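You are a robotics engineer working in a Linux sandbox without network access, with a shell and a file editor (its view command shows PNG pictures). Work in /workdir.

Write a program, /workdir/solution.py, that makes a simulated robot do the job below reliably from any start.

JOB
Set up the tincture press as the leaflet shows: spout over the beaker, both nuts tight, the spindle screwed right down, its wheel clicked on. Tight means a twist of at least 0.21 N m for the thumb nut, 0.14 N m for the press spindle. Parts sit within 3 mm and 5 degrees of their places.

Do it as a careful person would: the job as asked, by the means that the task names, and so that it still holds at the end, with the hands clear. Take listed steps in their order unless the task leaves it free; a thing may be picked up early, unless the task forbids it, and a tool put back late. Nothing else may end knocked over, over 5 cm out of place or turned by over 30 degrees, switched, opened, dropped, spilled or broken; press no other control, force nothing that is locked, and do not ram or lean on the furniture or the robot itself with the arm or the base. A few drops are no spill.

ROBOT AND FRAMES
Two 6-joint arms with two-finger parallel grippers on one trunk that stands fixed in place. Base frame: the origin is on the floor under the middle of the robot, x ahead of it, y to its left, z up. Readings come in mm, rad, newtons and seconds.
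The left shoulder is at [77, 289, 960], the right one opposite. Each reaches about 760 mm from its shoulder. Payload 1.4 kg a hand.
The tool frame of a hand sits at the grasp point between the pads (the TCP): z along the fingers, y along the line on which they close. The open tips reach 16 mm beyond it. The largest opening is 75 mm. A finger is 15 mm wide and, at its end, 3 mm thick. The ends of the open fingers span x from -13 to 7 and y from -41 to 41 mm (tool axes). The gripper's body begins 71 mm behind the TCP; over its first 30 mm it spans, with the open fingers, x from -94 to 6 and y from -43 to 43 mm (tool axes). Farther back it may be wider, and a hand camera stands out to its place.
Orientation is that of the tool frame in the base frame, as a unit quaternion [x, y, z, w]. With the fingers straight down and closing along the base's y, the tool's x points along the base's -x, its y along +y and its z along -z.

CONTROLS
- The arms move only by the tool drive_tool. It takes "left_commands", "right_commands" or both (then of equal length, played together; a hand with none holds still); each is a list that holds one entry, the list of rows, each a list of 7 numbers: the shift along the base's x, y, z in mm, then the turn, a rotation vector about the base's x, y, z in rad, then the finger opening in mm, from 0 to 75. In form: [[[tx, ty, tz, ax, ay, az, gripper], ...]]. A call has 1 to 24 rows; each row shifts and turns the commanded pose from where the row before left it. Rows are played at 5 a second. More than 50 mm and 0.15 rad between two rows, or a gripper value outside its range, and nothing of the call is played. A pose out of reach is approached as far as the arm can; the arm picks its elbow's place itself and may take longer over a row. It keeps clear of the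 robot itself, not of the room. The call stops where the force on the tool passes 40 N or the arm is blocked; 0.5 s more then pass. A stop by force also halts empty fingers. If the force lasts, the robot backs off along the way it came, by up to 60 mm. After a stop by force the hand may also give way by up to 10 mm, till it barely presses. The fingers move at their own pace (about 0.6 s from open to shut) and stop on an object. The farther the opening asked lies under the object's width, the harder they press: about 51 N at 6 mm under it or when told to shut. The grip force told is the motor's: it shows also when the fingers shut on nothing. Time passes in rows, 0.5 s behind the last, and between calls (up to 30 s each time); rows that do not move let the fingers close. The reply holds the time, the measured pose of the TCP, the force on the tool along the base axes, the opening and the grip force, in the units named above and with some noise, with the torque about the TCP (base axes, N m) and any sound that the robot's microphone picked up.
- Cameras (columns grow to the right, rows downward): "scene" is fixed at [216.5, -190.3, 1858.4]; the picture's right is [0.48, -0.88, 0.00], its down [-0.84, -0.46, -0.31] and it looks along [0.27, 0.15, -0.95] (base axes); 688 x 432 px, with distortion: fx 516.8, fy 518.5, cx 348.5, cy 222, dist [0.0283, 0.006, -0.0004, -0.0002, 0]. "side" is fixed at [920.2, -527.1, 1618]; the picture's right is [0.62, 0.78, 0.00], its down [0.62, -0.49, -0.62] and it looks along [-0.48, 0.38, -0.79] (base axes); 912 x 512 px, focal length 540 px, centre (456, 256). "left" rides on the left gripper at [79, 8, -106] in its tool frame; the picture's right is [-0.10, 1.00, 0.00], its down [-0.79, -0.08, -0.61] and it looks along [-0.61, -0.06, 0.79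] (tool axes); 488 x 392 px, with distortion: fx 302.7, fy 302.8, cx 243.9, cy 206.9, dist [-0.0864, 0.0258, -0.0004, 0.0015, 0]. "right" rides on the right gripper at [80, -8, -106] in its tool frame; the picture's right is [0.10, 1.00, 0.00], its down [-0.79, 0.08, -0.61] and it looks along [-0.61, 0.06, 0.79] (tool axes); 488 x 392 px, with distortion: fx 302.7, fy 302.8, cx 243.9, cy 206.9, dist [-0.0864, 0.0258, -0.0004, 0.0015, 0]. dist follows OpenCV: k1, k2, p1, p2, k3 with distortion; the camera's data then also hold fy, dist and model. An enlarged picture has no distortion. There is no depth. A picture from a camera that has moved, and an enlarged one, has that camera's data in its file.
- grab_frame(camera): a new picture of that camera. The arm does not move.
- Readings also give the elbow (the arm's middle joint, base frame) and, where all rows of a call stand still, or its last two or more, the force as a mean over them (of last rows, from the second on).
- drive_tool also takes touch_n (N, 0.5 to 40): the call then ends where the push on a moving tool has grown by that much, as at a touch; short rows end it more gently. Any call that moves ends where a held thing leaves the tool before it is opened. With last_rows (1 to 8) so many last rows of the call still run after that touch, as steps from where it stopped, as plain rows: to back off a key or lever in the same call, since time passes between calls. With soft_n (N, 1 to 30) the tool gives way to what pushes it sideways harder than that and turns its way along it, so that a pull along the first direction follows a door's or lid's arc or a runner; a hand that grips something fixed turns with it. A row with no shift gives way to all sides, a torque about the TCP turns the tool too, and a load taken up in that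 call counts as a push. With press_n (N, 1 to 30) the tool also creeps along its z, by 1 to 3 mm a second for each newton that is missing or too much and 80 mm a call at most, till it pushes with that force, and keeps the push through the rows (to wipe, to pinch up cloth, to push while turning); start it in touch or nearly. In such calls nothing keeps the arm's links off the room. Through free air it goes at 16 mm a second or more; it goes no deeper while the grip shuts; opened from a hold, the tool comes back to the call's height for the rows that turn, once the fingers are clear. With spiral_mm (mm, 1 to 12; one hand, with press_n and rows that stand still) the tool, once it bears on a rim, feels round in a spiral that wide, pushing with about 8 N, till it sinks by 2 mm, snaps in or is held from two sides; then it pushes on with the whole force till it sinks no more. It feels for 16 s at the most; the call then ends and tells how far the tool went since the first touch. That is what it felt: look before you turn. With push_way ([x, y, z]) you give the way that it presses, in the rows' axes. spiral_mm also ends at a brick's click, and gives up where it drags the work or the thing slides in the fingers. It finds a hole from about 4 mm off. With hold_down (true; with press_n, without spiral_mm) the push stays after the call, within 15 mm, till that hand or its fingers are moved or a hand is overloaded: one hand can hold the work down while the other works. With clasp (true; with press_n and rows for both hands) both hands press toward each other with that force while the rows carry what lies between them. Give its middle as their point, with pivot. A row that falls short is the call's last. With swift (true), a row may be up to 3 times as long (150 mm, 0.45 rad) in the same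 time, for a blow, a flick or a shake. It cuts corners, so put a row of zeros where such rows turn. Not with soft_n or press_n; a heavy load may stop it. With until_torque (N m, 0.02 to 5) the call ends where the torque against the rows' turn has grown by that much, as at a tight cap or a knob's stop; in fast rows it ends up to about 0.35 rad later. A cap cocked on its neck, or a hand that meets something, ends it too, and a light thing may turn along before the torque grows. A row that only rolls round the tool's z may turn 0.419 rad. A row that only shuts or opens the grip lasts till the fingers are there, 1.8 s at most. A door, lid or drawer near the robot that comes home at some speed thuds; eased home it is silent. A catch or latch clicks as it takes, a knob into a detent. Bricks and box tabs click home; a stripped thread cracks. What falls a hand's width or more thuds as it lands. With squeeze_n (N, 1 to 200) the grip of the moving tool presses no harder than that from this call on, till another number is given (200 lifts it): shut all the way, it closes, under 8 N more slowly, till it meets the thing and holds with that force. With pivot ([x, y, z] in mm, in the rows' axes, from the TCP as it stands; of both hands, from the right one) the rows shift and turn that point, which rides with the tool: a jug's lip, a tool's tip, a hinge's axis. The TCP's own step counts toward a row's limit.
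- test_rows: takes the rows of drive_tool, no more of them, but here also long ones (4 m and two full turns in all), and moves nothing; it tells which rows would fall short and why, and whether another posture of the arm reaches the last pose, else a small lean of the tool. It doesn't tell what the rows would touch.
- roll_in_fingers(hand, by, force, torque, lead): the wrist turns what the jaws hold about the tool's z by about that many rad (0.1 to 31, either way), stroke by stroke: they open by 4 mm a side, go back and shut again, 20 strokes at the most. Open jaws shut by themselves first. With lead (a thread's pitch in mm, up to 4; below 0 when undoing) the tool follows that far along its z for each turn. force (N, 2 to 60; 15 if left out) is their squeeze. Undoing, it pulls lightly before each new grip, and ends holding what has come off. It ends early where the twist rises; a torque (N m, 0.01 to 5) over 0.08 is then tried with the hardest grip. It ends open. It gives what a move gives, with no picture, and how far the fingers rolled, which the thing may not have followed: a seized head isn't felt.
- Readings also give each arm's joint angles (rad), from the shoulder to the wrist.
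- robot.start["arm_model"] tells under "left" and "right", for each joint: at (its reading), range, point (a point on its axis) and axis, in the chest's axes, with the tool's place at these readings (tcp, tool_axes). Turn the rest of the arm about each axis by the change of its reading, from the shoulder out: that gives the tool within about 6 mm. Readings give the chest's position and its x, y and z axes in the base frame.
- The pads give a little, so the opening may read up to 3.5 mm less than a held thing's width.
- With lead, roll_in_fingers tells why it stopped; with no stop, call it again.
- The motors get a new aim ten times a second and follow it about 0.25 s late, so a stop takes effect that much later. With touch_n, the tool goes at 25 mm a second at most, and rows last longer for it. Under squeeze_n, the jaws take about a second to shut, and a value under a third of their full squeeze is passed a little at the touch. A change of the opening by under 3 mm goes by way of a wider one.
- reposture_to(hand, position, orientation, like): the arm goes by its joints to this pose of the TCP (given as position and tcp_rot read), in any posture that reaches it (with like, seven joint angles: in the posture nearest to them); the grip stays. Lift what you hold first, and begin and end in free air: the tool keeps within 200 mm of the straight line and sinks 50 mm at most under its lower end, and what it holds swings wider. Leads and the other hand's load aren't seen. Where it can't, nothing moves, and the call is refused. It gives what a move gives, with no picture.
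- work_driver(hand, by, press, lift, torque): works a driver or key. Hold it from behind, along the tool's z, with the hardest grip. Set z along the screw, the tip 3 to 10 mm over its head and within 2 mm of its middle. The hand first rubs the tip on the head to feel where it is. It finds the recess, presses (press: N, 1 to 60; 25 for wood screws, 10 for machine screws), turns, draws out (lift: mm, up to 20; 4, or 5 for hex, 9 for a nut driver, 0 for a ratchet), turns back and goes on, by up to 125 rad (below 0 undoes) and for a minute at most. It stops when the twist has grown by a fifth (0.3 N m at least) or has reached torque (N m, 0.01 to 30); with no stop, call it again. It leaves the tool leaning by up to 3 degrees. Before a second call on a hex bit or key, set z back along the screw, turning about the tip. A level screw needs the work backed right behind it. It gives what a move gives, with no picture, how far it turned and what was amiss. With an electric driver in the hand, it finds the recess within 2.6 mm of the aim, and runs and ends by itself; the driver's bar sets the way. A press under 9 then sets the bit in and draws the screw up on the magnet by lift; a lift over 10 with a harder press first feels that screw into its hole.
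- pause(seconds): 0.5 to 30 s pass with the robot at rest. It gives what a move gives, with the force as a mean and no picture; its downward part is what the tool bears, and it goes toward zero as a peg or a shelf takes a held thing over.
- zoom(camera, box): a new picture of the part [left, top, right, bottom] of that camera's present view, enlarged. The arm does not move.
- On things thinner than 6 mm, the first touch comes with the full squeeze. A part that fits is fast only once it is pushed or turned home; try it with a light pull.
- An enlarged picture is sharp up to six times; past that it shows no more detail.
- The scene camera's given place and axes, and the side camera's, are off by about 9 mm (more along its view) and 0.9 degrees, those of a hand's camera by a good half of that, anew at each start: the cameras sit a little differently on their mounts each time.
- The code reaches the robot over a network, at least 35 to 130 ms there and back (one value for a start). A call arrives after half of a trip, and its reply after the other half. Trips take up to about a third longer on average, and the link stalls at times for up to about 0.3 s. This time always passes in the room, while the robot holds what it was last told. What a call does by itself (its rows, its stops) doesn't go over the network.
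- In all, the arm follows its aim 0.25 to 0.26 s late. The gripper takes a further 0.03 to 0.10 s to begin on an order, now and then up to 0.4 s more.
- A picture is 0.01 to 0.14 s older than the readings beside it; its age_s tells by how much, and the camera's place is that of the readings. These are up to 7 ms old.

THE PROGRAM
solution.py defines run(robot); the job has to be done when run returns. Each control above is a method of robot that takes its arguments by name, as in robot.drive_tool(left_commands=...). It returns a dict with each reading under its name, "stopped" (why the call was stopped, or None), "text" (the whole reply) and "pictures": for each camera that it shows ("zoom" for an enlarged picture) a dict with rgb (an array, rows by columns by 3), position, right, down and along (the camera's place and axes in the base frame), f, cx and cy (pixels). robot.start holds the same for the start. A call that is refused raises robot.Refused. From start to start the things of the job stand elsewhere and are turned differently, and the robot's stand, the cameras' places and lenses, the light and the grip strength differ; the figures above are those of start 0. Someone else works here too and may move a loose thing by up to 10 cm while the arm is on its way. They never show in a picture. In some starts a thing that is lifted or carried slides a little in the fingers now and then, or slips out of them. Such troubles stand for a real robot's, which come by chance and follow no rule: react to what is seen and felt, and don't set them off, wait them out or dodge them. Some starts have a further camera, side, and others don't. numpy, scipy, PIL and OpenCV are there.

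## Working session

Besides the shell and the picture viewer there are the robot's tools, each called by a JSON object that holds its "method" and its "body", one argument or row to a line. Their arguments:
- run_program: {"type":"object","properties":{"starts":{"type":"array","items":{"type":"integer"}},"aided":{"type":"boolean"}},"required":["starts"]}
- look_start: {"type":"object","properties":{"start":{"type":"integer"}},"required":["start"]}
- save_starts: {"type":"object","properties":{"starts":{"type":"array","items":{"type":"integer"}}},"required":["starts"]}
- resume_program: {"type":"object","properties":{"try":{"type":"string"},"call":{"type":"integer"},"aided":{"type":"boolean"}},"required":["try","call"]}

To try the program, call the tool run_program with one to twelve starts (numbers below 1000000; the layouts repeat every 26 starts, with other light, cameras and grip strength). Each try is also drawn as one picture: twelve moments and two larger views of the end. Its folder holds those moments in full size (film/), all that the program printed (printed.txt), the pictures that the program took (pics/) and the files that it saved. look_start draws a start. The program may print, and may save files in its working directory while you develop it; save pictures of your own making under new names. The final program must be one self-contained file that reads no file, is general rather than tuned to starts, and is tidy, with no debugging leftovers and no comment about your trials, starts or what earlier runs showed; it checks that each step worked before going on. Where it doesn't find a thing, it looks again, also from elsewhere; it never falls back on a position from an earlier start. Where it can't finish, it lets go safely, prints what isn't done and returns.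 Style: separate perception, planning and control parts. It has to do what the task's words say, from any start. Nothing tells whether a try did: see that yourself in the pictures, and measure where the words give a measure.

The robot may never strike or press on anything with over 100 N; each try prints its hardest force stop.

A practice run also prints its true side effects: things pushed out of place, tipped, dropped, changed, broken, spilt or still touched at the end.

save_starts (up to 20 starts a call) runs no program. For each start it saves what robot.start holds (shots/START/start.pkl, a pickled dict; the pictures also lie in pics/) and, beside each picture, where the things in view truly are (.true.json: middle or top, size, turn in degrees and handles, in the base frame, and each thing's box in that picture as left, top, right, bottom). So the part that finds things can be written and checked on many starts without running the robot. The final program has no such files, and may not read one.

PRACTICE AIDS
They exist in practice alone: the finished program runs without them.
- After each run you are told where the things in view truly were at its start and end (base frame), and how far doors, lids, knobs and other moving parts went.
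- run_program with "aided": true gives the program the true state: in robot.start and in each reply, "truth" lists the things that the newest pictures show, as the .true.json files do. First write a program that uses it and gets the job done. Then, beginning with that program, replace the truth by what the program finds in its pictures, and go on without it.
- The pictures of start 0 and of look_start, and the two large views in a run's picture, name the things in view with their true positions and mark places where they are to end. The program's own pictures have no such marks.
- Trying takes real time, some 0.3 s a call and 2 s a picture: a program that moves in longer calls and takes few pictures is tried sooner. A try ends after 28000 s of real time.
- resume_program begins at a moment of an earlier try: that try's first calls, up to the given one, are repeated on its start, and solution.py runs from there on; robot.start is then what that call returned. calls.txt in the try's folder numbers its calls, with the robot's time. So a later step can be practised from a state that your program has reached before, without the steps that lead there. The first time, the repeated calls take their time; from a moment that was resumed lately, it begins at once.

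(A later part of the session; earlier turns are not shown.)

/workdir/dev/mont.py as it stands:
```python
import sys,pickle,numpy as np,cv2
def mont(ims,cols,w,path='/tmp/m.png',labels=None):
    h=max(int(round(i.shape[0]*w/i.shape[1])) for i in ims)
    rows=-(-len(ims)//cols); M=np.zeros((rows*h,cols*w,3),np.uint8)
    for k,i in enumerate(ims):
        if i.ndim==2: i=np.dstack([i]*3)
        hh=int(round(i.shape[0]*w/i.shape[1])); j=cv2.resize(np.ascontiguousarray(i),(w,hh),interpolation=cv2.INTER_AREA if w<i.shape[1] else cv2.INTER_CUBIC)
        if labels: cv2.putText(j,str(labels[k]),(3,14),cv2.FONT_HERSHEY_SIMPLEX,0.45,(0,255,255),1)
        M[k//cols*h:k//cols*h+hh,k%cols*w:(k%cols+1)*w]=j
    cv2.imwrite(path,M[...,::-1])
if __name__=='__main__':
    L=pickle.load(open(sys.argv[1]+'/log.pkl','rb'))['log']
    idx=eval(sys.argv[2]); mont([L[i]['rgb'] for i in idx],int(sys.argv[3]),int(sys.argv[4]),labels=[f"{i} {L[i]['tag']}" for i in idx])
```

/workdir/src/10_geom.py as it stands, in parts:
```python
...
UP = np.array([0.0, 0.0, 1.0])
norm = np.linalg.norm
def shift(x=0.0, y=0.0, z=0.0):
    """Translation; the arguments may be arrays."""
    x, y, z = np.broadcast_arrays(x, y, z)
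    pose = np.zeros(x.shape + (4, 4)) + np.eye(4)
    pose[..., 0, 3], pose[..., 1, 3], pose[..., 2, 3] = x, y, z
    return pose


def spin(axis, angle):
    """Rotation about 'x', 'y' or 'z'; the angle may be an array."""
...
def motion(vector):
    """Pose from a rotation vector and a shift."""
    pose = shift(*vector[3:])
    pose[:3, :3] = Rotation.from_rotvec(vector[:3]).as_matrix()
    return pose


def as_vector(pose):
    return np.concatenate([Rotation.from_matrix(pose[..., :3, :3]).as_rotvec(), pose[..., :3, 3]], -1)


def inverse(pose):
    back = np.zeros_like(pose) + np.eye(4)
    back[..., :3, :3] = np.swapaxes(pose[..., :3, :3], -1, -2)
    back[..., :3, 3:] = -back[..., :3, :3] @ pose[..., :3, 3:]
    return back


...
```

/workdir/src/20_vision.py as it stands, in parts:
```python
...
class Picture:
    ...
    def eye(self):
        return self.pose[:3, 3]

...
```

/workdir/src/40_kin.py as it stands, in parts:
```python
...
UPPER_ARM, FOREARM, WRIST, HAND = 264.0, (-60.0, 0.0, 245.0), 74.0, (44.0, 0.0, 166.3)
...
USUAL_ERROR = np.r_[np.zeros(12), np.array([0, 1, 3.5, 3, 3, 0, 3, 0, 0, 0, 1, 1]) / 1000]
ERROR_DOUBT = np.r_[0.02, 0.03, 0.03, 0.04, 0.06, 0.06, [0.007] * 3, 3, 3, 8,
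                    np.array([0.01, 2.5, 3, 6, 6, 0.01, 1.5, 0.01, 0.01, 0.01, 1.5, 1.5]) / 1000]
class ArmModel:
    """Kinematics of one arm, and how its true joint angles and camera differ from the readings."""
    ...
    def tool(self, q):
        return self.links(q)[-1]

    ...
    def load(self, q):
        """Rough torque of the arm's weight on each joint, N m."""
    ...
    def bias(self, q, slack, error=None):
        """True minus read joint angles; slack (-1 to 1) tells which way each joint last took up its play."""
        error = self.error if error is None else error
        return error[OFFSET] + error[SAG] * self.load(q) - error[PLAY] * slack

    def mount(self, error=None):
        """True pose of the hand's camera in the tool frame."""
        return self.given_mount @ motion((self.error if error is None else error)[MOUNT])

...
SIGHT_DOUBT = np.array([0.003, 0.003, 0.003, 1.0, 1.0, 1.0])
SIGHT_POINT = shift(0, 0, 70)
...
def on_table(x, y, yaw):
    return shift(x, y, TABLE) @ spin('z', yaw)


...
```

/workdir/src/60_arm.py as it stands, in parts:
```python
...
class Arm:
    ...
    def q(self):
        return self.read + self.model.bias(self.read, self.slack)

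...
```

```bash
cd /workdir && grep -h -e mount -e nudges -e Trace -e Setb -e STOP runs/015_start*/log.txt | cut -d']' -f2- | head -50; cat > /tmp/g.py <<'EOF'
exec(open('/workdir/dev/ld.py').read().split("if __name__")[0])
TR={1:(314,43,-83),8:(404,27,-37),11:(465,-38,-98)}
def fkx(m,q,G):
    T=m.root@motion(G[0])@spin('z',m.sign*q[:,0])@motion(G[1])@shift(20)@spin('y',q[:,1])@motion(G[2])@shift(z=264)@spin('y',q[:,2])@motion(G[3])@shift(*FOREARM)@spin('y',q[:,3])@motion(G[4])@shift(z=74)@spin('x',m.sign*q[:,4])@motion(G[5])@spin('y',q[:,5])@m.flange
    return T
def roll_load(m,q):
    T=m.tool(q); return np.cross(T[:,:3,0],-UP)@np.eye(3)*T[:,:3,2]@np.ones(3)
for s in TR:
    st=pickle.load(open(sorted(glob.glob(f'/workdir/runs/015_start{s}/ck_*.pkl'))[0],'rb')); mt=pickle.load(open(f'/workdir/runs/015_start{s}/mount.pkl','rb'))
    B=on_table(*TR[s][:2],np.radians(TR[s][2]))
    for side in('left','right'):
        m=ArmModel(side,shift(z=960)); m.given_mount=st['arms'][side][1]
        read,slack,seen=[np.array(c) for c in zip(*[x[2:] for x in st['sightings'] if x[0]==side])]; tau=m.load(read); tau[:,5]=roll_load(m,read)
        for mode in ('base','gplay','geom','gain','all'):
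            on=lambda k: mode in(k,'all')
            def res(x):
                e=USUAL_ERROR+x[:24]*ERROR_DOUBT; q=read+m.bias(read,slack,e)
                if on('gplay'): q=q+x[27:33]*.004*np.tanh(tau/.05)
                if on('gain'): q=q+x[33:39]*.01*np.sin(read)+x[39:45]*.01*np.cos(read)
                G=x[45:].reshape(6,6)*[.005,.005,.005,2,2,2]*on('geom')
                c=fkx(m,q,G)@m.mount(e); b=B@shift(x[24]*.4,x[25]*.4)@spin('z',x[26]*.005)
                return np.r_[x,(as_vector(inverse(b@SIGHT_POINT)@c@seen@SIGHT_POINT)/SIGHT_DOUBT).ravel()]
            r=least_squares(res,np.zeros(81),method='lm'); e=r.fun[81:].reshape(-1,6)*[3,3,3,1,1,1]; E=(USUAL_ERROR+r.x[:24]*ERROR_DOUBT)*np.r_[[1e3]*9,1,1,1,[1e3]*12]
            print(s,side,mode,len(read),'cost %.0f'%r.cost,'rms',np.sqrt((e**2).mean(0)).round(1),'mount-finger',(E[6:12]-mt[side]*[1e3,1e3,1e3,1,1,1]).round(1),*( ['gplay',(r.x[27:33]*4).round(1),'gain',(r.x[33:45]*10).round(0),'sag',E[13:17].round(1),'play',E[[18,22,23]].round(1)] if mode=='all' else []))
EOF
python3 /tmp/g.py
```

```text
 mount 0.89 [-1.6 -0.1  5.7 -1.9  6.6  6.9]
 mount 0.96 [-1.4 -5.  -4.9  1.9 -4.4 -1.8]
 Traceback (most recent call last):
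<run_path>.Setback: the right arm does not reach
 mount 0.87 [ 1.5  3.7 -1.6 -1.8  1.7 -8.6]
 mount 0.95 [-6.8  3.2 -0.6  0.7  1.5 -1.7]
 Traceback (most recent call last):
<run_path>.Setback: the right arm does not reach
 mount 0.91 [  5.3   0.4  -2.6   0.8  -6.8 -24.5]
 mount 0.96 [-6.1 -2.8  2.8  0.2 -0.1  2.5]
 Traceback (most recent call last):
<run_path>.Setback: the right arm does not reach
1 left base 26 cost 214 rms [4.4 5.2 3.6 1.6 1.3 1.7] mount-finger [ 0.2  0.8 -2.9 -0.6 -1.5  0.2]
1 left gplay 26 cost 169 rms [3.3 4.8 2.6 1.6 1.1 1.4] mount-finger [ 2.6  1.9 -1.9 -0.8 -1.1 -0.4]
1 left geom 26 cost 110 rms [2.5 2.9 3.4 1.4 0.7 1.3] mount-finger [ 2.6 -0.1 -3.8 -0.3 -0.9  0.3]
1 left gain 26 cost 151 rms [3.5 4.2 2.6 1.7 1.1 1.4] mount-finger [ 2.2  0.9 -2.8 -0.6  0.  -0.8]
1 left all 26 cost 86 rms [1.9 2.8 2.4 1.4 0.6 1.2] mount-finger [ 3.1  0.2 -3.8 -0.1 -1.2  0.7] gplay [ 0.   3.5  0.   6.5  2.5 -0.5] gain [-0. -1.  4.  2. -0.  5.  2.  3. -2. -5. -6.  2.] sag [ 0.6  4.1 -3.   3.1] play [ 2.3  0.5 -0.7]
1 right base 25 cost 776 rms [6.4 6.6 4.5 4.  4.  4. ] mount-finger [-5.1  1.9  1.4 -0.8 -4.9  4. ]
1 right gplay 25 cost 771 rms [6.3 6.6 4.1 3.9 4.1 4. ] mount-finger [-5.   2.   1.4 -0.8 -4.8  4. ]
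1 right geom 25 cost 432 rms [2.4 4.7 3.7 2.8 3.  2.8] mount-finger [-3.2 -0.5 -2.1  0.9 -4.9  6.1]
1 right gain 25 cost 672 rms [5.4 7.3 4.5 3.9 3.5 3.2] mount-finger [-5.7  1.6  0.6 -0.4 -5.3  4.2]
1 right all 25 cost 403 rms [2.6 4.7 3.1 2.8 2.8 2.7] mount-finger [-4.6 -0.3 -2.   0.7 -3.9  4.7] gplay [-0.   0.6  0.   4.5  9.3  2.9] gain [-20.   8.  10.   0.  -4.   6.  -4. -19.  -3.   7.   0.   4.] sag [-0.1 -1.  12.8 -0.8] play [1.1 0.9 0.9]
8 left base 26 cost 122 rms [3.6 4.2 2.5 1.1 1.1 1. ] mount-finger [-1.5  0.4  2.8 -0.6 -2.4  1.1]
8 left gplay 26 cost 112 rms [3.2 3.9 2.  1.1 0.9 1. ] mount-finger [-1.5  0.3  2.6 -0.5 -2.3  1. ]
8 left geom 26 cost 51 rms [2.8 1.7 2.  0.3 0.6 0.5] mount-finger [-0.9 -0.1  1.9 -0.1 -1.6  0.3]
8 left gain 26 cost 96 rms [3.1 3.5 2.2 0.9 0.8 0.9] mount-finger [-1.6  0.3  2.5 -0.4 -2.8  1.7]
8 left all 26 cost 38 rms [2.1 1.3 1.3 0.3 0.4 0.5] mount-finger [-1.3 -0.4  1.7  0.  -1.6  0.3] gplay [ 0.  -0.  -0.1  2.5  2.3  0.6] gain [-5.  3. -1.  1.  2.  2. -1.  7. -2.  2.  3.  3.] sag [0.5 1.1 3.9 2.9] play [2.6 0.8 0.7]
8 right base 25 cost 236 rms [4.4 4.8 3.3 2.2 1.3 1.8] mount-finger [-2.1  1.9 -3.9 -0.3  3.4 -5.3]
8 right gplay 25 cost 222 rms [4.6 4.7 3.3 2.  1.2 1.9] mount-finger [-2.9  1.7 -3.9 -0.4  3.4 -5.2]
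8 right geom 25 cost 103 rms [3.9 2.5 3.1 1.4 0.8 0.9] mount-finger [-1.9  1.6 -3.8 -0.5  2.3 -4.5]
8 right gain 25 cost 174 rms [4.  3.1 3.2 1.8 1.2 1.7] mount-finger [-2.3  0.9 -4.4 -0.5  3.9 -6. ]
8 right all 25 cost 92 rms [3.7 2.1 2.8 1.3 0.7 0.9] mount-finger [-2.8  1.1 -4.2 -0.4  2.2 -4.1] gplay [-0.   0.  -0.2  0.6  2.8 -1.3] gain [ 0. -4. -5.  5.  7. -3. -0.  2. -0. -4.  3. -2.] sag [ 2.   4.8 10.2  2.5] play [3.  0.8 0.5]
11 left base 26 cost 93 rms [3.9 2.8 2.2 0.9 0.7 1.2] mount-finger [ 1.4 -0.5  5.9  0.3  2.5 -4.5]
11 left gplay 26 cost 86 rms [3.8 2.8 2.  0.8 0.6 1.2] mount-finger [ 1.2 -0.2  6.   0.3  2.5 -4.4]
11 left geom 26 cost 39 rms [2.4 2.  2.  0.7 0.4 0.4] mount-finger [ 1.5 -0.4  5.7  0.4  1.6 -2.8]
11 left gain 26 cost 63 rms [2.7 2.5 1.9 0.8 0.5 1. ] mount-finger [ 1.4 -0.2  6.   0.4  2.8 -4.4]
11 left all 26 cost 29 rms [1.8 1.8 1.6 0.5 0.4 0.4] mount-finger [ 0.9 -0.2  5.9  0.4  1.3 -2.4] gplay [-0.   0.1 -0.4  0.8  4.  -2.3] gain [-1.  2.  1.  0.  4.  3. -1. -0. -4.  2. -3. -5.] sag [1.4 2.  3.9 3.7] play [2.2 0.8 1. ]
11 right base 22 cost 673 rms [11.2  4.4  7.2  1.4  2.9  5.3] mount-finger [ 4.  -4.  -0.9 -0.4 -0.9 -2.8]
11 right gplay 22 cost 663 rms [10.9  4.3  7.8  1.2  2.8  5.3] mount-finger [ 4.6 -4.2 -1.  -0.4 -0.8 -3. ]
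11 right geom 22 cost 504 rms [9.9 3.  4.2 1.6 2.5 4.5] mount-finger [ 6.  -5.9 -2.6 -0.3 -3.6 -0.8]
11 right gain 22 cost 505 rms [8.8 4.8 4.3 1.7 2.  4.6] mount-finger [ 7.1 -6.1 -2.6 -0.2 -3.2 -0.1]
11 right all 22 cost 392 rms [8.  2.8 3.4 1.6 1.9 3.9] mount-finger [ 7.5 -6.9 -3.1 -0.4 -5.1  1.6] gplay [ 0.  -0.8 -0.5  5.   0.7  2. ] gain [ 24.   3.  38.   4. -51.   4.  -1.  29. -17.   7. -26.   3.] sag [ 1.7  0.4  6.  -5.3] play [1.8 2.3 1.8]
```

```bash
cd /workdir && cat > /tmp/g2.py <<'EOF'
exec(open('/tmp/g.py').read().split("for s in TR:")[0])
GS=[]
for s in TR:
    st=pickle.load(open(sorted(glob.glob(f'/workdir/runs/015_start{s}/ck_*.pkl'))[0],'rb')); mt=pickle.load(open(f'/workdir/runs/015_start{s}/mount.pkl','rb'))
    B=on_table(*TR[s][:2],np.radians(TR[s][2]))
    for side in('left','right'):
        m=ArmModel(side,shift(z=960)); m.given_mount=st['arms'][side][1]
        read,slack,seen=[np.array(c) for c in zip(*[x[2:] for x in st['sightings'] if x[0]==side])]; tau=m.load(read); tau[:,5]=roll_load(m,read)
        for name,gd,gp in (('none',[0]*6,0),('trans',[0,0,0,3,3,3],1),('rot',[.008]*3+[0]*3,1),('both',[.008]*3+[3]*3,1)):
            def res(x):
                e=USUAL_ERROR+x[:24]*ERROR_DOUBT; q=read+m.bias(read,slack,e)+x[27:33]*.004*np.tanh(tau/.05)*gp
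                c=fkx(m,q,x[33:].reshape(6,6)*gd)@m.mount(e); b=B@shift(x[24]*.4,x[25]*.4)@spin('z',x[26]*.005)
                o=(as_vector(inverse(b@SIGHT_POINT)@c@seen@SIGHT_POINT)/SIGHT_DOUBT*1.5); res.o=o/1.5; k=(1+(o**2).sum(1,keepdims=True)/12)**.4
                return np.r_[x,(o/k).ravel()]
            r=least_squares(res,np.zeros(69),method='lm'); res(r.x); e=res.o*[3,3,3,1,1,1]
            print(s,side,name,'cost %.0f'%r.cost,'mad',(np.median(abs(e),0)*1.48).round(1),'out',np.flatnonzero(norm(res.o,axis=1)>5))
        GS.append(r.x[33:].reshape(6,6)*[8,8,8,3,3,3]); print('  gplay',(r.x[27:33]*4).round(1),'sag',(USUAL_ERROR+r.x[:24]*ERROR_DOUBT)[13:17]*1e3)
print(np.sqrt((np.array(GS)**2).mean(0))); print(np.mean(GS,0))
EOF
python3 /tmp/g2.py; grep sight runs/015_start11/log.txt | tail -26 | cut -d']' -f2-
```

```text
1 left none cost 144 mad [6.6 6.  3.4 1.5 1.  1.2] out [ 6  7  8 11 12 16 17]
1 left trans cost 121 mad [3.8 4.  2.4 1.1 0.9 0.8] out [ 6  7  8 11 16 17]
1 left rot cost 88 mad [2.  2.3 1.9 0.7 0.6 0.6] out [ 6 11]
1 left both cost 81 mad [1.9 2.  2.  1.  0.7 0.4] out [11]
  gplay [-0.   2.3  0.   5.6  1.9  2.7] sag [ 0.85  3.32 -1.97  4.55]
1 right none cost 141 mad [2.8 3.2 2.5 0.9 1.4 2. ] out [22 23 24]
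1 right trans cost 89 mad [1.5 1.8 1.3 0.5 0.3 0.8] out [22 23 24]
1 right rot cost 129 mad [2.5 1.7 1.4 1.2 0.7 2. ] out [21 22 23 24]
1 right both cost 81 mad [1.5 1.1 0.9 0.5 0.4 0.8] out [22 23 24]
  gplay [-0.   0.  -0.1  0.9  2.9 -2.7] sag [ 1.34  2.33 14.62  1.78]
8 left none cost 116 mad [2.7 4.7 2.8 0.7 0.8 0.9] out [2]
8 left trans cost 67 mad [2.5 1.9 1.9 0.3 0.5 0.6] out []
8 left rot cost 100 mad [2.7 4.2 1.6 0.9 0.6 0.7] out []
8 left both cost 49 mad [3.  1.2 1.4 0.3 0.4 0.6] out []
  gplay [0.  0.1 0.1 2.6 2.6 1.8] sag [ 0.18 -0.96  4.03  5.68]
8 right none cost 155 mad [4.9 5.3 2.6 2.  1.2 1.9] out [15 19 21 23 24]
8 right trans cost 85 mad [2.5 2.4 1.5 0.9 0.6 0.5] out [23 24]
8 right rot cost 125 mad [5.3 3.3 2.3 1.  0.9 1.4] out [ 2  3 24]
8 right both cost 72 mad [2.2 2.2 1.2 0.4 0.6 0.5] out [24]
  gplay [ 0.   0.  -0.2  3.   3.3  0.6] sag [1.35 3.03 8.02 5.51]
11 left none cost 103 mad [6.  3.5 2.3 1.1 0.7 0.9] out []
11 left trans cost 51 mad [1.7 2.2 1.7 0.5 0.4 0.3] out []
11 left rot cost 77 mad [4.  2.6 1.2 0.7 0.6 0.8] out []
11 left both cost 43 mad [1.5 2.1 0.9 0.4 0.4 0.3] out []
  gplay [ 0.   0.2 -0.2  2.   4.1  0.6] sag [0.72 1.07 6.04 3.53]
11 right none cost 89 mad [2.  2.2 4.  0.5 0.6 0.8] out [19 20 21]
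11 right trans cost 77 mad [2.7 1.7 2.4 0.4 0.5 0.5] out [19 20 21]
11 right rot cost 75 mad [1.7 2.  1.3 0.5 0.8 0.8] out [19 20 21]
11 right both cost 67 mad [2.  1.5 1.2 0.5 0.5 0.7] out [19 20 21]
  gplay [-0.  -0.1 -0.1  1.2  1.4  0.3] sag [0.75 1.37 8.95 8.39]
[[ 3.58 12.47  1.04  5.57  1.51  1.16]
 [ 1.72  0.51  1.04  1.83  0.36  1.21]
 [ 2.64  0.51  2.66  0.48  0.36  1.86]
 [ 2.6   0.55  1.89  0.89  0.36  1.38]
 [ 0.28  1.34  2.58  0.74  0.36  1.12]
 [ 0.4   0.38  2.55  0.74  1.83  1.25]]
[[  0.88 -10.25   0.63   0.19   1.25   0.55]
 [ -0.21   0.22   0.63  -0.91   0.22   0.55]
 [  0.5    0.3   -0.28   0.34   0.23   1.44]
 [  2.    -0.33   0.77  -0.5    0.23   1.02]
 [  0.14   0.11  -1.64  -0.01   0.23  -0.12]
 [  0.26  -0.28   1.96  -0.01   0.69  -0.08]]
 sight right 0.75 [-41.9  15.1 -14.4  -8.5 -16.5  -0.8] #26
 sight right 0.77 [ 4.1  2.8 -0.3 -0.6  1.3 -0.3] #27
 sight right 0.75 [-5.   3.3  0.8  0.3 -2.2 -0.4] #28
 sight right 0.71 [-1.2 -2.5 -0.2 -0.3  0.2  1.4] #29
 sight right 0.67 [-0.8 -1.3  1.1  0.2  1.9 -0.2] #30
 sight right 0.66 [13.3 11.4 -9.5 -2.5  1.9 -0.8] #31
 sight right 0.68 [ 7.4  3.9 -0.8 -0.6  1.1 -0.7] #32
 sight right 0.67 [ 2.3 -0.1  0.6  0.6  0.6 -0.5] #33
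 sight right 0.64 [-4.6 -0.4 -3.1 -0.4  0.4  0.8] #34
 sight right 0.67 [-2.3 -0.  -2.1  0.1  0.  -0.2] #35
 sight right 0.67 [-1.6  0.9  3.6 -0.1 -1.1  0.1] #36
 sight right 0.66 [-3.6  5.   8.8 -0.3  0.9  0.6] #37
 sight right 0.67 [ 2.2  5.8  8.  -0.8  1.8  1.3] #38
 sight right 0.67 [-0.9  4.9  6.  -0.1  0.2  0. ] #39
 sight right 0.67 [-1.7  3.8  5.6  0.1  0.1  0. ] #40
 sight right 0.66 [-3.5  3.5  5.2 -0.3 -0.4 -0.6] #41
 sight right 0.65 [-6.8 -0.1  5.   1.2 -1.7 -0.7] #42
 sight right 0.64 [-6.5 -2.1  2.5  1.2 -1.4 -1. ] #43
 sight right 0.65 [-1.5  0.9  2.  -1.8 -1.6 -2.4] #44
 sight right 0.62 [-3.1  0.6  6.3 -2.5 -2.4 -5.2] #45
 sight right 0.61 [ -8.1  -6.7   5.2  -3.   -5.7 -13.2] #46
 sight right 0.38 [-62.2  -2.4 -21.7   4.8 -19.4 -26.9] #47
 sight right 0.10 [-15.6 -90.8  26.5  -0.6  19.3 -44.3] #48
 sight right 0.09 [ 34.3 -79.7   5.4   1.3  15.8 -42.4] #49
 sight right 0.08 [-39.9 -56.3  34.8  -5.8   9.4 -37.7] #50
 sight right 0.10 [  26.2 -148.7  -25.4   -1.8   15.6  -25.8] #51
```

```bash
cd /workdir && ls -la . src dev runs && wc -l src/*.py dev/*.py
```

```text
.:
total 108
drwxr-xr-x  8 agent agent  4096 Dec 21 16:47 .
drwxr-xr-x 22 root  root   4096 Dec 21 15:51 ..
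drwxr-xr-x  2 agent agent  4096 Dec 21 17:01 dev
drwxr-xr-x  2 agent agent  4096 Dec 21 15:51 pics
drwxr-xr-x 27 agent agent  4096 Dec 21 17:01 runs
drwxr-xr-x 18 agent agent  4096 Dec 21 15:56 shots
-rw-r--r--  1 agent agent 69018 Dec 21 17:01 solution.py
drwxr-xr-x  2 agent agent  4096 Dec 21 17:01 src
drwxr-xr-x  3 agent agent  4096 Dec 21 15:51 start0

dev:
total 76
drwxr-xr-x 2 agent agent 4096 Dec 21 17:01 .
drwxr-xr-x 8 agent agent 4096 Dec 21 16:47 ..
-rw-r--r-- 1 agent agent  478 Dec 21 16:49 build.py
-rw-r--r-- 1 agent agent 1348 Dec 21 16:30 cal0.py
-rw-r--r-- 1 agent agent 1459 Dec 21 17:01 dbg.py
-rw-r--r-- 1 agent agent 2009 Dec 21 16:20 geo0.py
-rw-r--r-- 1 agent agent 1400 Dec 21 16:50 h1.py
-rw-r--r-- 1 agent agent  797 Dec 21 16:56 h2.py
-rw-r--r-- 1 agent agent 1629 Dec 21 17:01 h3.py
-rw-r--r-- 1 agent agent 2025 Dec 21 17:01 hcommon.py
-rw-r--r-- 1 agent agent  858 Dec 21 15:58 kin0.py
-rw-r--r-- 1 agent agent   38 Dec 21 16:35 lastrun.sh
-rw-r--r-- 1 agent agent 1462 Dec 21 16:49 ld.py
-rw-r--r-- 1 agent agent 4077 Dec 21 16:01 lib0.py
-rw-r--r-- 1 agent agent  859 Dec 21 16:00 mont.py
-rw-r--r-- 1 agent agent  954 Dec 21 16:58 plot.py
-rw-r--r-- 1 agent agent 1494 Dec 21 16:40 stitch0.py
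-rw-r--r-- 1 agent agent 8092 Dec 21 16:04 vis0.py

runs:
total 108
drwxr-xr-x 27 agent agent 4096 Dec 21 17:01 .
drwxr-xr-x  8 agent agent 4096 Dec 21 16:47 ..
drwxr-xr-x  4 agent agent 4096 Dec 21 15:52 001_start0
drwxr-xr-x  4 agent agent 4096 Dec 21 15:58 004_start0
drwxr-xr-x  4 agent agent 4096 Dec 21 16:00 005_start1
drwxr-xr-x  4 agent agent 4096 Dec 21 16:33 006_start1
drwxr-xr-x  4 agent agent 4096 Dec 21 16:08 007_start0
drwxr-xr-x  4 agent agent 4096 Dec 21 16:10 008_start0
drwxr-xr-x  4 agent agent 4096 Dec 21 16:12 009_start0
drwxr-xr-x  4 agent agent 4096 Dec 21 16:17 010_start0
drwxr-xr-x  4 agent agent 4096 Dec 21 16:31 011_start15
drwxr-xr-x  4 agent agent 4096 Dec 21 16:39 012_start10
drwxr-xr-x  4 agent agent 4096 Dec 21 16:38 012_start12
drwxr-xr-x  4 agent agent 4096 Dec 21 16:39 012_start13
drwxr-xr-x  4 agent agent 4096 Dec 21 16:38 012_start14
drwxr-xr-x  4 agent agent 4096 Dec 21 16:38 012_start2
drwxr-xr-x  4 agent agent 4096 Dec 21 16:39 012_start3
drwxr-xr-x  4 agent agent 4096 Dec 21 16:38 012_start4
drwxr-xr-x  4 agent agent 4096 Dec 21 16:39 012_start6
drwxr-xr-x  4 agent agent 4096 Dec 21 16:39 012_start8
drwxr-xr-x  4 agent agent 4096 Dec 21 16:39 012_start9
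drwxr-xr-x  4 agent agent 4096 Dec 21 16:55 013_start1
drwxr-xr-x  4 agent agent 4096 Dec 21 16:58 014_start1
drwxr-xr-x  4 agent agent 4096 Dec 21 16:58 014_start4
drwxr-xr-x  4 agent agent 4096 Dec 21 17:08 015_start1
drwxr-xr-x  4 agent agent 4096 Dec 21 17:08 015_start11
drwxr-xr-x  4 agent agent 4096 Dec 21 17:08 015_start8

src:
total 88
drwxr-xr-x 2 agent agent  4096 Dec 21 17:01 .
drwxr-xr-x 8 agent agent  4096 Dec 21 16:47 ..
-rw-r--r-- 1 agent agent   710 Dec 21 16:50 00_head.py
-rw-r--r-- 1 agent agent 13027 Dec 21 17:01 10_geom.py
-rw-r--r-- 1 agent agent  9906 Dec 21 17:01 20_vision.py
-rw-r--r-- 1 agent agent  7179 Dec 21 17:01 40_kin.py
-rw-r--r-- 1 agent agent 13363 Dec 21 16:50 50_plan.py
-rw-r--r-- 1 agent agent  9133 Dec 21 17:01 60_arm.py
-rw-r--r-- 1 agent agent 10584 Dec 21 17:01 70_job.py
   23 src/00_head.py
  271 src/10_geom.py
  194 src/20_vision.py
  141 src/40_kin.py
  274 src/50_plan.py
  180 src/60_arm.py
  201 src/70_job.py
    9 dev/build.py
   22 dev/cal0.py
   21 dev/dbg.py
   24 dev/geo0.py
   17 dev/h1.py
   13 dev/h2.py
   23 dev/h3.py
   30 dev/hcommon.py
   18 dev/kin0.py
   31 dev/ld.py
   72 dev/lib0.py
   13 dev/mont.py
   12 dev/plot.py
   17 dev/stitch0.py
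  133 dev/vis0.py
 1739 total
```

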